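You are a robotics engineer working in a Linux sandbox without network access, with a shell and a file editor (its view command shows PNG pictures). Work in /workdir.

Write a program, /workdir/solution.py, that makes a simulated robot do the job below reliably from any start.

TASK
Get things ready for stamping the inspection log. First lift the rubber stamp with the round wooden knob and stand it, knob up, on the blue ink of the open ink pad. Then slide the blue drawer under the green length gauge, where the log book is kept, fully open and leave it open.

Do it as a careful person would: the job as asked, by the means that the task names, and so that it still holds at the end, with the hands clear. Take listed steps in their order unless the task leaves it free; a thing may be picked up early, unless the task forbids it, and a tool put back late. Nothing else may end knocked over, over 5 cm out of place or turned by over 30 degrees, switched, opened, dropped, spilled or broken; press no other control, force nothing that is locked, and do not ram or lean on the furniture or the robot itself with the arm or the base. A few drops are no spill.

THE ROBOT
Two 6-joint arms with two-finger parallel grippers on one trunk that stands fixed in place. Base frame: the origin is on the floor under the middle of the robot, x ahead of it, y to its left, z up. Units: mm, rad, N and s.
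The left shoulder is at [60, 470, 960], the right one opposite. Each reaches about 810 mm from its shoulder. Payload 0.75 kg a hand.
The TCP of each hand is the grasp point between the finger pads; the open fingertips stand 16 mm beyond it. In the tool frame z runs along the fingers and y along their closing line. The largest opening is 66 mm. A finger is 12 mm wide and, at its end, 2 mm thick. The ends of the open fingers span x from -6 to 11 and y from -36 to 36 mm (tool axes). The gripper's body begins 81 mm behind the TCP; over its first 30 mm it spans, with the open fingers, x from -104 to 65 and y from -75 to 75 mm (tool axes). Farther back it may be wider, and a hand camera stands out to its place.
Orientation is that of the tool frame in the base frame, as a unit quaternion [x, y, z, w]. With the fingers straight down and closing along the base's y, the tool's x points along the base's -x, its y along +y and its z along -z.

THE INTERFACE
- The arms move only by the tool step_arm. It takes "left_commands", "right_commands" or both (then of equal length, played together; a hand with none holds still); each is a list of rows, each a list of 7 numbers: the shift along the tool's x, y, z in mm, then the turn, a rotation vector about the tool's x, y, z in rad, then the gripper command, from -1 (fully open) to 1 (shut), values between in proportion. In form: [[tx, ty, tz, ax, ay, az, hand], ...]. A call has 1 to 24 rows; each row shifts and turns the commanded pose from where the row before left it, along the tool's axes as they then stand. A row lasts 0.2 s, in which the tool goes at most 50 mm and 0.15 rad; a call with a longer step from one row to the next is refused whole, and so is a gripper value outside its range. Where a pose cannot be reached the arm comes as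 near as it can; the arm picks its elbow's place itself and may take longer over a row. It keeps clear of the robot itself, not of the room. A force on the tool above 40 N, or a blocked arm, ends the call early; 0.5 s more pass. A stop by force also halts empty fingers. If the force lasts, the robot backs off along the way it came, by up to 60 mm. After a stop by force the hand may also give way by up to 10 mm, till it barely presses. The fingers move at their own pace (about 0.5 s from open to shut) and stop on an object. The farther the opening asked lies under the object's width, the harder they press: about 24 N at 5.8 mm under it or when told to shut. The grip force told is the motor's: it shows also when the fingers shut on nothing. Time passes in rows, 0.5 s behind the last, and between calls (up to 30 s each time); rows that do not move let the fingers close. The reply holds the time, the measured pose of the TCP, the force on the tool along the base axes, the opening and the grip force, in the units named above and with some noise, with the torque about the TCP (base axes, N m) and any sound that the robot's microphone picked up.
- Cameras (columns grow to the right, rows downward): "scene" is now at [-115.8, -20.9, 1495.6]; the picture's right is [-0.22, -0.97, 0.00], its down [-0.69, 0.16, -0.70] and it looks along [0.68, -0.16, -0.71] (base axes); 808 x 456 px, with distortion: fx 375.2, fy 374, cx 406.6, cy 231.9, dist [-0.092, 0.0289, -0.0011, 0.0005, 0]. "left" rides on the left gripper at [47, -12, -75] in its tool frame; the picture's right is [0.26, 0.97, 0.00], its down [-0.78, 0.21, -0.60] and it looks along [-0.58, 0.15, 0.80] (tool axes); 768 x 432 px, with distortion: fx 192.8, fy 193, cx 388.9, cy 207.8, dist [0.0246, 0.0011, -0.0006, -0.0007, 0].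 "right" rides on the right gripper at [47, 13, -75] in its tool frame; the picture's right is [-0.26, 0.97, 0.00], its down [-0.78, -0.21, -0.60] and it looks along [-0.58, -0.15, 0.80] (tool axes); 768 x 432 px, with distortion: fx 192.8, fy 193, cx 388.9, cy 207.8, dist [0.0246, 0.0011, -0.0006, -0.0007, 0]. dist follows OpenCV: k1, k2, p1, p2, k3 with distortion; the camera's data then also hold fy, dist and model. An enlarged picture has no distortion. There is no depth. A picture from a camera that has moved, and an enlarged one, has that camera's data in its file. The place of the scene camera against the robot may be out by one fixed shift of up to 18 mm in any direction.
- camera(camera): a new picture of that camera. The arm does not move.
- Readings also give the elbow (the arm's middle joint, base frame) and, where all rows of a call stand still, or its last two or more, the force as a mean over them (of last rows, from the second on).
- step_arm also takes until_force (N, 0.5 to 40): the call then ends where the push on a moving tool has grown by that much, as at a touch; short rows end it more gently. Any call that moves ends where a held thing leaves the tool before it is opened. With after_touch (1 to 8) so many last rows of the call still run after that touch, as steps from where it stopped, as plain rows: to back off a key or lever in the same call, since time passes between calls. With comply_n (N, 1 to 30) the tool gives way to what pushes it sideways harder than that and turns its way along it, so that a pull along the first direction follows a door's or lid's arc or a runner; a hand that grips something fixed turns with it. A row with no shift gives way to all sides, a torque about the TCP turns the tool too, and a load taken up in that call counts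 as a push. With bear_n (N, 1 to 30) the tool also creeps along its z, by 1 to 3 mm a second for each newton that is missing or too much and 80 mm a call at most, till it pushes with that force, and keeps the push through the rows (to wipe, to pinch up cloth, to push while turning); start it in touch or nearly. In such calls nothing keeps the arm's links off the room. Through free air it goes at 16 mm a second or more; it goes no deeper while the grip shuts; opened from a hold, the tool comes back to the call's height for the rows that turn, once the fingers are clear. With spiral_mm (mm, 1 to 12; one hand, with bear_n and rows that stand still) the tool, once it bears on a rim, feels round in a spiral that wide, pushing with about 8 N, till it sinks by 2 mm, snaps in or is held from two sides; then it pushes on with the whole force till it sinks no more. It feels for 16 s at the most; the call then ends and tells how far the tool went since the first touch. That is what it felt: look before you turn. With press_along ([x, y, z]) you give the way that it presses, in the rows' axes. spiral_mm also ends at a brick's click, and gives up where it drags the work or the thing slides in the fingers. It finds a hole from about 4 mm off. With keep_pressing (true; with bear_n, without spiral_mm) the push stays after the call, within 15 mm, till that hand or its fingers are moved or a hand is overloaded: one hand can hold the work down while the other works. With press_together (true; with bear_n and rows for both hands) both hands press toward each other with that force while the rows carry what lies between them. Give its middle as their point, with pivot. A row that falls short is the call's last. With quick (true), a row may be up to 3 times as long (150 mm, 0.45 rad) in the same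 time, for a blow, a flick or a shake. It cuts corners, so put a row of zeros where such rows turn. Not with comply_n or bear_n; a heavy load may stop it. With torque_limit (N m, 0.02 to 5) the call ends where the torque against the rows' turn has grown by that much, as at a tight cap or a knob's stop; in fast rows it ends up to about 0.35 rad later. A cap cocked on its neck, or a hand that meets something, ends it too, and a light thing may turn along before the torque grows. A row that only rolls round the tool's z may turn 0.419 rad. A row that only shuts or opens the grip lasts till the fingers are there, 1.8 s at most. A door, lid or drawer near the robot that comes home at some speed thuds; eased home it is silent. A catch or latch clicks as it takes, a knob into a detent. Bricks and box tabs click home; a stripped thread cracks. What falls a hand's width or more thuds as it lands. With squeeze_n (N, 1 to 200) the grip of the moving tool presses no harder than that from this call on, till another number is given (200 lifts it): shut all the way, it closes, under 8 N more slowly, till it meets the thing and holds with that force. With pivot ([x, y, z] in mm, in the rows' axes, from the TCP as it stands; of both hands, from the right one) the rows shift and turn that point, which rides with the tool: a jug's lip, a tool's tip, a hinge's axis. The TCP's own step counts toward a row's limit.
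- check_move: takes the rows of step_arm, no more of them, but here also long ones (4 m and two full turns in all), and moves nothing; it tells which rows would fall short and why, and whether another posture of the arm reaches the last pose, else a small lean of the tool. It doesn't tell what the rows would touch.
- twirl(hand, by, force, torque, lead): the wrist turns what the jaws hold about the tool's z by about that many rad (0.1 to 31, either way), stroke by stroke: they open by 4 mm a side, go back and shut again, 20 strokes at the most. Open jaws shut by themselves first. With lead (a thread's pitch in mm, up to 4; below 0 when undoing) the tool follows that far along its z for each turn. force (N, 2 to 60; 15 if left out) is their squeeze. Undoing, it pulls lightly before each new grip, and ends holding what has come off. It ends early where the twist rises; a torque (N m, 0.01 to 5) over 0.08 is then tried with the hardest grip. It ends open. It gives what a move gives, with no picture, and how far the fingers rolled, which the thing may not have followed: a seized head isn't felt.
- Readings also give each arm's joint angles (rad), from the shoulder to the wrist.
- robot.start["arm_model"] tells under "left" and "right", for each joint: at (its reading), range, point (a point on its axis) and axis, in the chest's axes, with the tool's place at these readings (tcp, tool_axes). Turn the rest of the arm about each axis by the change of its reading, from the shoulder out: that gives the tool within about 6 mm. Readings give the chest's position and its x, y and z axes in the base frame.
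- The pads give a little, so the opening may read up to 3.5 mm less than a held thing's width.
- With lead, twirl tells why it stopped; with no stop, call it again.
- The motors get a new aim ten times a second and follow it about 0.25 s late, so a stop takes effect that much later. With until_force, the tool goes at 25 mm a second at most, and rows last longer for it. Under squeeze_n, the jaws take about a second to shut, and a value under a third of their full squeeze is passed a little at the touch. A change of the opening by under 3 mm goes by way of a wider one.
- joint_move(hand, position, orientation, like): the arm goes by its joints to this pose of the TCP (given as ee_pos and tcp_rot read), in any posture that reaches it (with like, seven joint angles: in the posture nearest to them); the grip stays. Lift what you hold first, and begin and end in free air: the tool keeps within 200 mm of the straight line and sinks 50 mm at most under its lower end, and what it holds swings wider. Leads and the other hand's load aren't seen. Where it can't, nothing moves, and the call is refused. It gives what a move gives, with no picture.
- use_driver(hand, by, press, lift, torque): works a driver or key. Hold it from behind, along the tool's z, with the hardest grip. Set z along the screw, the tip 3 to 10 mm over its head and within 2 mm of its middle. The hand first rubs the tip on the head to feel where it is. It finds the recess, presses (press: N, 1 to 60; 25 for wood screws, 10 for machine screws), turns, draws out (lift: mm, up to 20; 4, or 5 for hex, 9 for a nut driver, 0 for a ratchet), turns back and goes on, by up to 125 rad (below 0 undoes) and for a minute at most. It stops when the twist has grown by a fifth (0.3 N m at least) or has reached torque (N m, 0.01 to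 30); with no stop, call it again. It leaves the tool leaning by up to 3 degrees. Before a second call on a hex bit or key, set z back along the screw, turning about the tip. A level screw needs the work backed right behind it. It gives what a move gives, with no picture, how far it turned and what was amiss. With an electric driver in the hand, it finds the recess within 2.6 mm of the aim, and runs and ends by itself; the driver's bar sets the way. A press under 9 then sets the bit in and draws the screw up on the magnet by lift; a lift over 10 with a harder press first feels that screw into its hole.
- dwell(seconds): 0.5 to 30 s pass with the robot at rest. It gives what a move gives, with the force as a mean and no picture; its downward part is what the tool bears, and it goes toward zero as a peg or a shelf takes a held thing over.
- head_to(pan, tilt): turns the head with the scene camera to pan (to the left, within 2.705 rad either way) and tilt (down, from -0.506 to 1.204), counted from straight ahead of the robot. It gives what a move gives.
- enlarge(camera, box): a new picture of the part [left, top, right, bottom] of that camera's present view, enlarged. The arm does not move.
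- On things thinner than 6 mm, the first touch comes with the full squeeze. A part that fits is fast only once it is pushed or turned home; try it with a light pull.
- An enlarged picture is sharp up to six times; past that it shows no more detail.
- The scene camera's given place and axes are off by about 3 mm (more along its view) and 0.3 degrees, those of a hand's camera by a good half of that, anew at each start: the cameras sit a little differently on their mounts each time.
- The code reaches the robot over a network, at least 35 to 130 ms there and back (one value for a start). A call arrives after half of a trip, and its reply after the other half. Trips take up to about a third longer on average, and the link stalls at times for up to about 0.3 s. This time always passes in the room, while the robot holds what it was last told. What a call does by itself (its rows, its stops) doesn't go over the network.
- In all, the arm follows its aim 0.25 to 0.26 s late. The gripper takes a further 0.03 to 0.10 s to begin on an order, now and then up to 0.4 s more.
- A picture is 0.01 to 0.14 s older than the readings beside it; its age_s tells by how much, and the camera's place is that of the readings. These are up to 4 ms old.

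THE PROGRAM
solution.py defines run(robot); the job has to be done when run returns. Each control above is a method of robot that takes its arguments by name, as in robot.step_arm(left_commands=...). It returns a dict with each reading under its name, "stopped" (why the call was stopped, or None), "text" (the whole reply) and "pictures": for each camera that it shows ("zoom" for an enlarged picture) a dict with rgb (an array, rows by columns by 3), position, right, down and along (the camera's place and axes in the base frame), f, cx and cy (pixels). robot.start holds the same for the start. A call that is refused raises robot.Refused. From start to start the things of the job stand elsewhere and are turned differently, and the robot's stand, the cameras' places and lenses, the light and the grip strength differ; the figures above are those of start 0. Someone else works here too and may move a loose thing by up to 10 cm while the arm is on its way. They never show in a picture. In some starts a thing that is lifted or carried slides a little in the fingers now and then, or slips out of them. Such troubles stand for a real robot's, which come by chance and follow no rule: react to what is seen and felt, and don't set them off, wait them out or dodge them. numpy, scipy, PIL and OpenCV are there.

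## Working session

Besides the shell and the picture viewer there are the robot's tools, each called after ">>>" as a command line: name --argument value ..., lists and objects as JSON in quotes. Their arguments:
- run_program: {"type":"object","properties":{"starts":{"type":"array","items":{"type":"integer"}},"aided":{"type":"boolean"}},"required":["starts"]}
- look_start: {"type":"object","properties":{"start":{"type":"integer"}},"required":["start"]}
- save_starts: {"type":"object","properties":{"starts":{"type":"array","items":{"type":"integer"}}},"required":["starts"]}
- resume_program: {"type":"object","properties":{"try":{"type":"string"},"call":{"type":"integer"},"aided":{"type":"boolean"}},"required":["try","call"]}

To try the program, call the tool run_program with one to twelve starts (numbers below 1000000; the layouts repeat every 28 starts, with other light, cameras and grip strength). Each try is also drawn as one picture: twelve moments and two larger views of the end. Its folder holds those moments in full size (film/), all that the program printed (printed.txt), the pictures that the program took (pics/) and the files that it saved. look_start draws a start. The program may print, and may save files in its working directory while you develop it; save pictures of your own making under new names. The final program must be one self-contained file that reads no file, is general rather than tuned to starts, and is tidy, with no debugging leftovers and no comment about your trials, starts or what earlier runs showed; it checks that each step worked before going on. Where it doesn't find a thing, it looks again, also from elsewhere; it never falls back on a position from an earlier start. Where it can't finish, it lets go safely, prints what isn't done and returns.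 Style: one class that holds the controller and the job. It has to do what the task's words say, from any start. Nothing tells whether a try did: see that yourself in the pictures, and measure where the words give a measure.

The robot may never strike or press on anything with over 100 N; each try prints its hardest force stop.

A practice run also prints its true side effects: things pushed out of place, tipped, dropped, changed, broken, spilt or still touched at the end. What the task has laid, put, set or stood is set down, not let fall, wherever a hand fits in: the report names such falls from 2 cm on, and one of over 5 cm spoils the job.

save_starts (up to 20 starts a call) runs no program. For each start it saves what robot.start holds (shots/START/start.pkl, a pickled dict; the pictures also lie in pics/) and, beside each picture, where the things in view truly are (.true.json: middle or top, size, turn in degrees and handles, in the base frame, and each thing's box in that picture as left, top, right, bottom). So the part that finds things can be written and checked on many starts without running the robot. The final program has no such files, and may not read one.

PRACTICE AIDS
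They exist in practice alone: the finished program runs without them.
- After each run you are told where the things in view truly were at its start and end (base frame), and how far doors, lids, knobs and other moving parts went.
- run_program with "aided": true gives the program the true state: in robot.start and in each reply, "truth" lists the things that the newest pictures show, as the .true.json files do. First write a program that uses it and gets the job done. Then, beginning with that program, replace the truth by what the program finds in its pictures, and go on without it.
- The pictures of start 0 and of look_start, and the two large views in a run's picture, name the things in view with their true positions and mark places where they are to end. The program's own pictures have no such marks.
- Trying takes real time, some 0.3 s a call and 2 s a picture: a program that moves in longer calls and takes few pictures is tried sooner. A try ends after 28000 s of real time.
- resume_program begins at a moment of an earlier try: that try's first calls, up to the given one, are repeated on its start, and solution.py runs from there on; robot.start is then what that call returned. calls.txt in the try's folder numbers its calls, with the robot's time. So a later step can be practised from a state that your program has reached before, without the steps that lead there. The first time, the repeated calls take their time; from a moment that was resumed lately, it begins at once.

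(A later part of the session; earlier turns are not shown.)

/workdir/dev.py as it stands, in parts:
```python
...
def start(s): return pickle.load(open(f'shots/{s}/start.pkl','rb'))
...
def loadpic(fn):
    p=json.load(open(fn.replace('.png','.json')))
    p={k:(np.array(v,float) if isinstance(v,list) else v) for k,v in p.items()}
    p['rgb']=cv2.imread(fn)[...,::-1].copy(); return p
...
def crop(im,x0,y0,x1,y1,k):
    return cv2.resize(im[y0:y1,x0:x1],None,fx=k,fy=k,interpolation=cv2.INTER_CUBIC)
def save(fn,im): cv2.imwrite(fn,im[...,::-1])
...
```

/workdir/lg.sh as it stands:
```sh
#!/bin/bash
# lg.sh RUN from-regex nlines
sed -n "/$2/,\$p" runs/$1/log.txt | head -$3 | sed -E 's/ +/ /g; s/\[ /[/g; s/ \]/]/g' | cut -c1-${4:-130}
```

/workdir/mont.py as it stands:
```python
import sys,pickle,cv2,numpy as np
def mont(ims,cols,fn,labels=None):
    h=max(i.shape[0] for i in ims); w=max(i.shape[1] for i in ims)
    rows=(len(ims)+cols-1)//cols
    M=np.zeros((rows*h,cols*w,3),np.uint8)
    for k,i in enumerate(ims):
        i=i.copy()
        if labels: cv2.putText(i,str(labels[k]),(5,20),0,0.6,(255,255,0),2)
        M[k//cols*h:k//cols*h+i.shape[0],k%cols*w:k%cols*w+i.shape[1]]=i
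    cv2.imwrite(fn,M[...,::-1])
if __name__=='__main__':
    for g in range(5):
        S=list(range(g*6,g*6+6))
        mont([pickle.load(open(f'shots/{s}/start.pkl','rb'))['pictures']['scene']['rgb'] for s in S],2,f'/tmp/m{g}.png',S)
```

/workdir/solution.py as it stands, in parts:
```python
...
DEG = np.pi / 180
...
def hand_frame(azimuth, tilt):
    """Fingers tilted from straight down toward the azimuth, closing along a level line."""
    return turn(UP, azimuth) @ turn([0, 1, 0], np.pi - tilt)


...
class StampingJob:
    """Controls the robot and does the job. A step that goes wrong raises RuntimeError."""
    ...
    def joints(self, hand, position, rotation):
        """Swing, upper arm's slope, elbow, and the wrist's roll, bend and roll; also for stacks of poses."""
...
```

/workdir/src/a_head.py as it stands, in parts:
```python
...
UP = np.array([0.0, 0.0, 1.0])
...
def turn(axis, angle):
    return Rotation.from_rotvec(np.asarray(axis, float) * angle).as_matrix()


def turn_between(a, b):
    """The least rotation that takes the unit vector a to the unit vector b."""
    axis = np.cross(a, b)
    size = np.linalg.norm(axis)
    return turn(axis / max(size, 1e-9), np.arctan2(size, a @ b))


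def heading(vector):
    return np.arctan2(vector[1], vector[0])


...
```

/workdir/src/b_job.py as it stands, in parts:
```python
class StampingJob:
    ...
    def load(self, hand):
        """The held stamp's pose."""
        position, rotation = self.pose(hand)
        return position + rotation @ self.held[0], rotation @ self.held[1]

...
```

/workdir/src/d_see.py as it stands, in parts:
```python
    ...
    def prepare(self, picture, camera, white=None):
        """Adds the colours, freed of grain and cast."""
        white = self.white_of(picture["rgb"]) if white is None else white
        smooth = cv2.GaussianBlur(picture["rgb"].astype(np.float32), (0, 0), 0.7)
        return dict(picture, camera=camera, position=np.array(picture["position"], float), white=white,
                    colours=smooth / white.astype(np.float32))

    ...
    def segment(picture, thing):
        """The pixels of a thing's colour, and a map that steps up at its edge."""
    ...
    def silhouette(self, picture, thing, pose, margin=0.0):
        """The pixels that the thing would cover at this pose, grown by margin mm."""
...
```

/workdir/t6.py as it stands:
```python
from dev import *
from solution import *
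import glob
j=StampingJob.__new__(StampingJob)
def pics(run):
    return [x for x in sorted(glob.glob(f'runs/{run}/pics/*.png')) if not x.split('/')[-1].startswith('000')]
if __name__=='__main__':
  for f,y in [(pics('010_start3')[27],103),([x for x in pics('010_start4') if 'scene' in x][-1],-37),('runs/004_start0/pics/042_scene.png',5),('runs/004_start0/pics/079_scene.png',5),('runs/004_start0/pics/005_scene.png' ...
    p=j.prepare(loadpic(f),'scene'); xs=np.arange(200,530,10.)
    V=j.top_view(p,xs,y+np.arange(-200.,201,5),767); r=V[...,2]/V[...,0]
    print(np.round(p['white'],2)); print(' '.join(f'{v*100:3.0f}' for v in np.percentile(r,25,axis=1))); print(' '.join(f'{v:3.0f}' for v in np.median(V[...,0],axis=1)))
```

```bash
cd /workdir && python3 -c "
import pickle,numpy as np
np.set_printoptions(precision=3,suppress=True)
s=pickle.load(open('shots/0/start.pkl','rb'))
for h in ('left','right'):
    m=s['arm_model'][h]
    for k in m: print(h,k,np.array(m[k]))
"; cat t5.py tab.py dev.py
```

```text
left at [0.898 0.249 0.    1.368 0.001 1.538 0.895]
left range [[-3.054  3.054]
 [-1.815  1.222]
 [ 0.     0.   ]
 [ 0.035  3.107]
 [-3.054  3.054]
 [-1.833  2.199]
 [-3.054  3.054]]
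left point [[ 60.  470.  -48.1]
 [ 60.  470.    0. ]
 [ 60.  470.    0. ]
 [142.1 367.1 276.1]
 [266.6 210.9 266.8]
 [328.9 132.8 262.1]
 [327.9 133.8 157.4]]
left axis [[ 0.     0.    -1.   ]
 [ 0.782  0.624  0.   ]
 [ 0.     0.     0.   ]
 [ 0.782  0.624  0.   ]
 [-0.623  0.781  0.047]
 [ 0.782  0.624 -0.001]
 [ 0.01  -0.01   1.   ]]
left slides [False False False False False False False]
left tcp [327.1 134.8  62.4]
left tool_axes [[-1.     0.001  0.009]
 [ 0.001  1.     0.01 ]
 [-0.009  0.01  -1.   ]]
right at [0.7   0.097 0.    1.481 0.001 1.577 0.698]
right range [[-3.054  3.054]
 [-1.815  1.222]
 [ 0.     0.   ]
 [ 0.035  3.107]
 [-3.054  3.054]
 [-1.833  2.199]
 [-3.054  3.054]]
right point [[  60.  -470.   -48. ]
 [  60.  -470.     0. ]
 [  60.  -470.     0. ]
 [ 127.6 -413.   292.8]
 [ 280.6 -284.1  291.2]
 [ 357.  -219.7  290.4]
 [ 355.9 -220.6  185.7]]
right axis [[ 0.     0.     1.   ]
 [-0.644  0.765  0.   ]
 [ 0.     0.     0.   ]
 [-0.644  0.765  0.   ]
 [ 0.765  0.644 -0.008]
 [-0.644  0.765  0.001]
 [-0.011 -0.008 -1.   ]]
right slides [False False False False False False False]
right tcp [ 354.9 -221.4   90.7]
right tool_axes [[-1.    -0.001  0.01 ]
 [-0.001  1.    -0.008]
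 [-0.01  -0.008 -1.   ]]
from dev import *
import solution as S, time
from solution import *
class Fake:
    Refused=ValueError
    def __init__(s,st): s.start=st
for s in range(28):
    st=start(s); j=StampingJob(Fake(st)); T=truth(s)
    view=j.prepare((data(s)['scene'] if s in S5 else st['pictures']['scene']),'scene')
    j.edge=j.find_edge(view); j.gauge=j.find_gauge(view)
    if 'ink pad' not in T or 'rubber stamp' not in T: print(s,'-'); continue
    a=T['rubber stamp']; b=T['ink pad']; h=np.array(T['left bench drawer']['handles'][0])
    stamp=(np.r_[a['centre'][:2],850.],turn(UP,a['yaw']*DEG)); j.ink=(np.r_[b['centre'][:2],864.],turn(UP,b['yaw']*DEG))
    t=time.time(); hand,g,relay=j.plan(stamp,view); t=time.time()-t
    knob=stamp[0]+61*UP; out=''
    if relay is None:
        j.readings[hand+'_ee_pos']=knob; j.readings[hand+'_tcp_rot']=Rotation.from_matrix(g).as_quat(); j.hold(hand,stamp)
        tw,c=j.best_turn(hand,j.ink); p,R=j.beside_ink(hand,j.ink,tw)
        out=f"turn {heading(tw[:,0])/DEG:.0f} cost {c:.1f} skew {(heading((tw@stamp[1])[:,0])/DEG-b['yaw']+90)%180-90:.0f} beside {np.round(p-j.ink[0])} span {np.linalg.norm(j.ink[0]+61*UP-200*R[:,2]-j.arms[hand].shoulder):.0f}"
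    pd=j.plan_drawer((h,np.eye(3)))
    print(s,round(j.gauge[0]-j.edge),round(j.gauge[1]-h[1]),hand,round(heading(g[:,2])/DEG),round(np.arccos(-g[2,2])/DEG),'span',round(np.linalg.norm(knob-200*g[:,2]-j.arms[hand].shoulder)),relay,out,len(list(j.bare_spots(view))),'|',h[:2],pd[0],round(pd[1]/DEG),pd[2])
print(t, j.arms)
import pickle,json,glob,os
for s in sorted(int(x) for x in os.listdir('shots')):
    d=pickle.load(open(f'shots/{s}/start.pkl','rb'))
    T={}
    for c in ['left','right','scene']:
        for t in json.load(open(f'shots/{s}/pics/000_{c}.true.json'))['things']: T[t['name']]=t
    o=f'{s:3d} '
    for n,t in T.items():
        if 'stamp' in n: o+=f"| st {t['centre']} {t['size']} {t['yaw']} "
        elif n=='ink pad': o+=f"| pad {t['centre']} {t['size']} {t['yaw']} "
        elif 'lid' in n: o+=f"| lid {t['centre'][:2]} {t['now']} "
        else: o+=f"| {n} {t.get('handles')} {t.get('axis')} {t.get('shut_open')} {t.get('now')}"
    print(o.replace('.0',''))
    print('     ',d['left_ee_pos'],d['right_ee_pos'],d['head pan, tilt'],d['pictures']['scene']['position'],d['pictures']['scene']['f'],d['pictures']['left']['f'],d['chest position'])
import pickle,json,cv2,numpy as np
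from mont import mont
np.set_printoptions(precision=1,suppress=True,linewidth=170)
def start(s): return pickle.load(open(f'shots/{s}/start.pkl','rb'))
def truth(s):
    T={}
    for c in ['left','right','scene']:
        for t in json.load(open(f'shots/{s}/pics/000_{c}.true.json'))['things']: T[t['name']]=t
    return T
def loadpic(fn):
    p=json.load(open(fn.replace('.png','.json')))
    p={k:(np.array(v,float) if isinstance(v,list) else v) for k,v in p.items()}
    p['rgb']=cv2.imread(fn)[...,::-1].copy(); return p
def KD(p): return np.array([[p['f'],0,p['cx']],[0,p.get('fy',p['f']),p['cy']],[0,0,1.]]),np.array(p.get('dist',np.zeros(5)),float)
def RM(p): return np.array([p['right'],p['down'],p['along']],float)
def proj(p,X):
    X=np.array(X,float).reshape(-1,3); K,D=KD(p)
    c=(X-p['position'])@RM(p).T
    return cv2.projectPoints(c,np.zeros(3),np.zeros(3),K,D)[0][:,0]
def ray(p,uv):
    K,D=KD(p); n=cv2.undistortPointsIter(np.array(uv,float).reshape(-1,1,2),K,D,None,None,(3,50,1e-9))[:,0]
    d=np.c_[n,np.ones(len(n))]@RM(p); return d/np.linalg.norm(d,axis=1,keepdims=True)
def plane(p,uv,v,ax=2):
    d=ray(p,uv); return p['position']+d*((v-p['position'][ax])/d[:,ax])[:,None]
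def tri(obs):
    A=np.zeros((3,3));b=np.zeros(3)
    for p,uv in obs:
        d=ray(p,uv)[0]; M=np.eye(3)-np.outer(d,d); A+=M; b+=M@p['position']
    return np.linalg.solve(A,b)
def crop(im,x0,y0,x1,y1,k):
    return cv2.resize(im[y0:y1,x0:x1],None,fx=k,fy=k,interpolation=cv2.INTER_CUBIC)
def save(fn,im): cv2.imwrite(fn,im[...,::-1])
S5=[1,2,3,4,5,6,8,9,12,14,15,17]
def data(s): return pickle.load(open(f'runs/005_start{s}/data.pkl','rb'))
def top(p,z=850,x0=380,x1=1000,y0=-650,y1=650,k=2.5):
    xs=np.arange(x1,x0,-k); ys=np.arange(y1,y0,-k); G=np.stack(np.meshgrid(xs,ys,[z],indexing='ij'),-1).reshape(-1,3)
    uv=proj(p,G).reshape(len(xs),len(ys),2).astype(np.float32)
    return cv2.remap(p['rgb'],uv[...,0],uv[...,1],cv2.INTER_LINEAR)
```

```bash
cd /workdir && export OMP_NUM_THREADS=1 && cat > t7.py <<'E'
from dev import *
from solution import *
class Fake:
    Refused=ValueError
    def __init__(s,st): s.start=st
j=StampingJob(Fake(start(14)))
print(j.arms['right'])
for p,az in [((631,-13,943),20),((624,-50,946),22),((615,-87,945),25),((610,-130,945),27),((605,-170,945),30)]:
    print(p,np.round(j.joints('right',np.array(p,float),hand_frame(az*DEG,65*DEG))/DEG))
E
python3 t7.py; ./lg.sh 011_start1 "PHOTO 16" 48 150
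```

```text
namespace(shoulder=array([  60.1, -470.1,  960. ]), upper=np.float64(305.8322415965982), fore=np.float64(300.0379142708468), tool=np.float64(199.7174754496962), lowest=np.float64(1.417661278528445))
(631, -13, 943) [ 45.  63.  41. -61.  26.  69.]
(624, -50, 946) [ 42.  55.  56. -73.  19.  81.]
(615, -87, 945) [ 38.  48.  68. -95.  12. 100.]
(610, -130, 945) [  34.   43.   78. -134.    8.  137.]
(605, -170, 945) [  28.   39.   85.  171.    9. -172.]
 PHOTO 16 right | stamp [574. -15. 926.] y-31.0 t0 | k pad [588. -371. 857.] y-22.0 t0 | dr 0.0
 loc 16 stamp [571.9 -18.6 888.] yaw -30.3 up [-2.1 -0.8] 0.87
COME_TO_INK
 t66.1 r n6 p[582. -54. 951.9] lag[-0.5 1.8 -35.6] [-2. 2.6 0.1] F[22 16 -3] op26.7 
 t67.9 r n6 p[587.5 -101.9 947.3] lag[-0.3 -0.1 -32.5] [-1.6 2.3 -0.1] F[22 12 -3] op26.7 
 t69.6 r n6 p[596. -143.2 945.7] lag[0.7 0.1 -31.4] [-1.1 2.3 -0.1] F[23 10 -4] op26.7 
 t71.4 r n6 p[601.3 -186.2 945.8] lag[-0.1 0.6 -30.1] [-1.1 2.3 -0.] F[22 9 -3] op26.7 
 t73.2 r n6 p[609.6 -229.7 946.5] lag[0. 1.1 -28.2] [-1.1 2.4 -0.1] F[22 7 -4] op26.7 
 t75.1 r n7 p[616.6 -274. 947.5] lag[-3.3 0.1 -9.2] [-0.6 1.2 -0.1] F[-20 -2 0] op26.7 
 t76.9 r n6 p[623.8 -316.7 945.3] lag[-4. 0.6 -9.2] [-0.3 1.1 -0.2] F[-23 2 -2] op26.7 
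 t78.7 r n6 p[632. -359.4 945.7] lag[-3.2 1.8 -8.1] [-0.2 1.2 -0.] F[-22 2 -1] op26.7 
 t80.4 r n6 p[638.4 -404.1 944.6] lag[-3.3 1.4 -8.2] [-0.2 1.1 -0.1] F[-24 4 -2] op26.7 
 t82.2 r n6 p[645.2 -446.5 944.5] lag[-3.7 1.9 -8.1] [0.2 1.3 -0.] F[-26 7 -3] op26.7 
 PHOTO 17 right | stamp [645. -446. 925.] y-23.0 t0 | k pad [588. -371. 857.] y-22.0 t0 | dr 0.0
 loc 17 stamp [644.8 -451.4 886.3] yaw -23.0 up [-2.2 -1.7] 0.78
 loc 17 ink [589.5 -378.6 863.8] yaw -21.1 up [-0.1 0.7] 0.99
 t84.5 r n8 p[618.6 -404.8 939.4] lag[-1.5 -1.8 -27.2] [0.1 2.9 0.3] F[26 -4 -2] op26.7 
 PHOTO 18 right | stamp [618. -405. 920.] y-20.0 t3 | k pad [588. -371. 857.] y-22.0 t0 | dr 0.0
 loc 18 stamp [615.8 -412.7 881.6] yaw -20.0 up [0.5 1.4] 0.86
 loc 18 ink [588.9 -378.1 864.9] yaw -21.5 up [-0.3 0.3] 0.98
 t86.4 r n6 p[593. -370.4 937.2] lag[-0.8 -2.4 -23.9] [-0.3 3.3 0.3] F[24 -3 -3] op26.7 
 PHOTO 19 right | stamp [592. -371. 918.] y-21.0 t3 | k pad [588. -371. 857.] y-22.0 t0 | dr 0.0
 loc 19 stamp [590.4 -377. 879.6] yaw -20.6 up [1.4 3.7] 0.7
 loc 19 ink [588.6 -374.2 863.6] yaw -21.8 up [-0.5 0.6] 0.99
 t87.5 r n2 p[589.6 -369.9 933.4] lag[-1.4 0.1 -22.6] [-0.4 2.7 0.4] F[21 -1 -3] op26.7 
 PHOTO 20 right | stamp [590. -369. 914.] y-21.0 t1 | k pad [588. -371. 857.] y-22.0 t0 | dr 0.0
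 loc 20 stamp [589.9 -374.8 879.7] yaw -19.8 up [7.4 21.6] 0.7
 loc 20 ink [578.5 -400.2 863.6] yaw -21.2 up [-1. 0.6] 0.8
SET_DOWN
 t89.6 r n6 p[586.9 -327.1 936.6] lag[-1. -3.2 -24.4] [-0.7 2.9 0.4] F[20 -1 -4] op26.7 
 t91.3 r n6 p[582.9 -280.5 934.1] lag[-2.3 -2.6 -18.7] [-0.9 2. 0.3] F[9 -1 -2] op26.7 
 t93.1 r n6 p[578.9 -235.2 940.2] lag[-5.3 -1.4 -8.3] [-0.2 1.1 0.2] F[-18 -5 0] op26.7 
 t94.9 r n6 p[580.4 -193.1 936.9] lag[-4.1 -2.9 -8.7] [-0.3 1.2 0.3] F[-19 -7 0] op26.7 
 t96.6 r n6 p[576.9 -148.5 937.4] lag[-3.6 -4.2 -9.6] [-0.6 1.3 0.4] F[-19 -9 0] op26.7 
 t98.4 r n6 p[572.9 -101.6 938.3] lag[-4.4 -3.1 -10.5] [-0.9 1.2 0.5] F[-20 -10 0] op26.7 
 t100.2 r n6 p[572.6 -58.8 938.7] lag[-3. -3.6 -11.9] [-1. 1.1 -0.] F[-21 -13 0] op26.7 
 t102.1 r n6 p[569.1 -14.4 938.9] lag[-1. -3.7 -13.1] [-1. 1.1 -0.3] F[-23 -16 -1] op26.7 
LOWER
 t103.5 r n4 p[568.8 -14.1 919.3] lag[-0.4 -2.5 -5.3] [-0.9 0.5 0.1] F[5 2 6] op26.7 
 t104.5 r n2 p[568.5 -13.9 913.8] lag[-1.4 -1.7 -5.7] [-1. 0.3 0.5] F[6 3 5] op26.7 
 t105.4 r n2 p[568.5 -13.6 908.8] lag[-2. -0.9 -5.1] [-0.6 0.3 0.5] F[5 3 5] op26.7 
 t106.4 r n2 p[569. -13.7 908.4] lag[-3.2 0.4 -0.2] [-0.1 0.4 0.6] F[-16 -11 7] op26.7 
 t107.3 r n2 p[569.8 -13.1 908.3] lag[-2.4 1.8 5.1] [0.4 0. 0.2] F[-10 -6 9] op26.7 
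 t108.9 r n2 p[569.7 -13. 908.5] lag[-2.5 1.9 5.3] [0.4 0. 0.2] F[-1 0 0] op66.2 
WITHDRAW
 t109.9 r n2 p[569.7 -13. 908.5] lag[-2.5 1.9 5.3] [0.4 0. 0.2] F[0 0 0] op66.2 
 t111.5 r n5 p[565.9 -24.5 910.6] lag[-2.4 0.4 -35.9] [-2.1 2.2 0.3] F[23 16 -5] op66.2 
 t113.0 r n5 p[559.6 -37.4 946.8] lag[-1.8 2.5 -33.] [-1.7 2.1 0.2] F[21 15 -4] op66.2 
```

```bash
cd /workdir && export OMP_NUM_THREADS=1 && cat mont.py && cat > t8.py <<'E'
from t6 import *
import sys
run=sys.argv[1]; ns=[int(a) for a in sys.argv[2:]]
ims=[]
for n in ns:
    p=j.prepare(loadpic(pics(run)[n-1]),'right')
    m=j.segment(p,'stamp')[0]
    a=p['rgb'].copy(); b=a.copy(); b[m]=(b[m]*0.4+np.array([0,150,0])).astype(np.uint8)
    ims.append(np.vstack([crop(a,290,110,490,330,2.5),crop(b,290,110,490,330,2.5)]))
save('v.png',np.hstack(ims))
E
python3 t8.py 011_start1 16 19 20
```

```text
import sys,pickle,cv2,numpy as np
def mont(ims,cols,fn,labels=None):
    h=max(i.shape[0] for i in ims); w=max(i.shape[1] for i in ims)
    rows=(len(ims)+cols-1)//cols
    M=np.zeros((rows*h,cols*w,3),np.uint8)
    for k,i in enumerate(ims):
        i=i.copy()
        if labels: cv2.putText(i,str(labels[k]),(5,20),0,0.6,(255,255,0),2)
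        M[k//cols*h:k//cols*h+i.shape[0],k%cols*w:k%cols*w+i.shape[1]]=i
    cv2.imwrite(fn,M[...,::-1])
if __name__=='__main__':
    for g in range(5):
        S=list(range(g*6,g*6+6))
        mont([pickle.load(open(f'shots/{s}/start.pkl','rb'))['pictures']['scene']['rgb'] for s in S],2,f'/tmp/m{g}.png',S)
```

View /workdir/v.png

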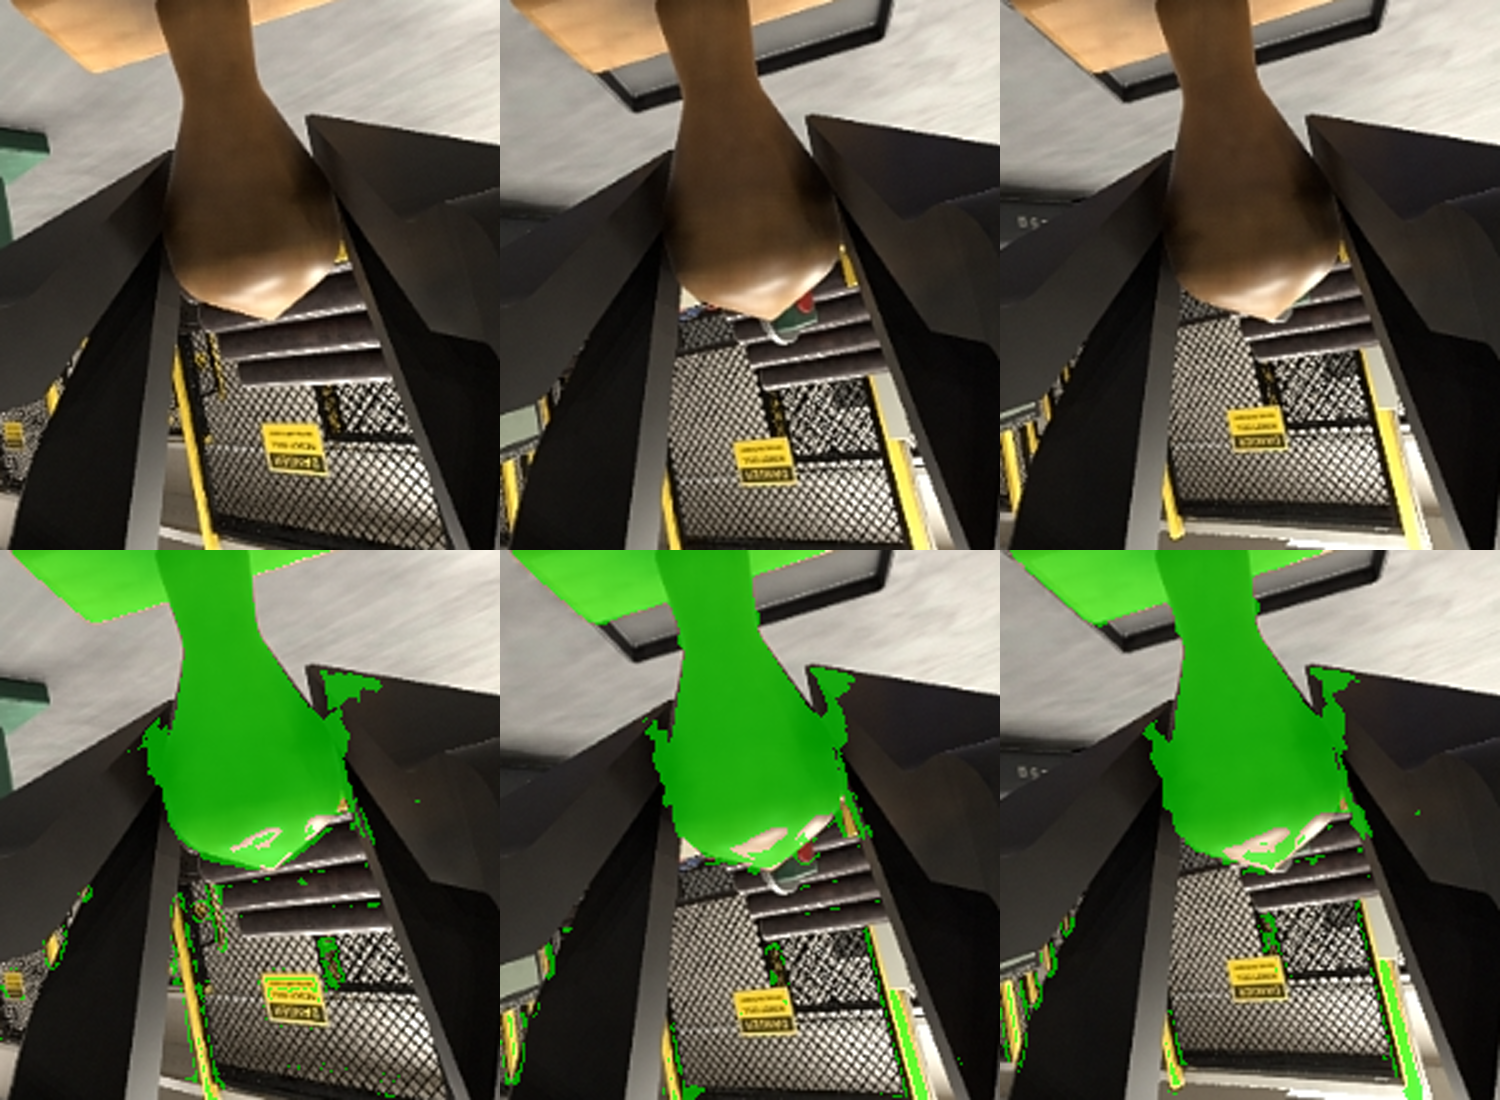

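```bash
cd /workdir && export OMP_NUM_THREADS=1 && cat > t8.py <<'E'
from t6 import *
import sys,re
run=sys.argv[1]; ns=[int(a) for a in sys.argv[2:]]
L=open(f'runs/{run}/log.txt').read().split('\n')
def num(s): return [float(x) for x in re.findall(r'-?\d+\.?\d*',s)]
def logged(n,thing):
    out=[]
    for l in L:
        if l.strip().startswith(f'loc {n} {thing} ['):
            v=num(l.split(thing)[1]); up=np.array([v[4],v[5],0])*DEG; up[2]=np.sqrt(1-up@up)
            R=turn_between(UP,up)@turn(UP,v[3]*DEG); R=turn(up,v[3]*DEG-heading(R[:,0]))@R
            out.append((np.array(v[:3]),R))
    return out
ims=[]
for n in ns:
    f=pics(run)[n-1]; p=j.prepare(loadpic(f),'scene' if 'left' not in f and 'right' not in f else 'right')
    a=p['rgb'].copy(); k=1.3
    a=cv2.resize(a,None,fx=k,fy=k,interpolation=cv2.INTER_CUBIC)
    for thing,c in (('stamp',(0,255,0)),('ink',(255,255,0)),('bar',(255,0,0))):
        for pose in logged(n,thing):
            s=cv2.resize(j.silhouette(p,thing,pose).astype(np.uint8)*255,None,fx=k,fy=k,interpolation=cv2.INTER_LINEAR)>127
            cv2.drawContours(a,cv2.findContours(s.astype(np.uint8),cv2.RETR_EXTERNAL,cv2.CHAIN_APPROX_NONE)[0],-1,c,1)
    ims.append(a[:,150:850])
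mont(ims,2,'v.png',ns)
E
python3 t8.py 011_start1 16 18 19 20
```

```text
(no output)
```

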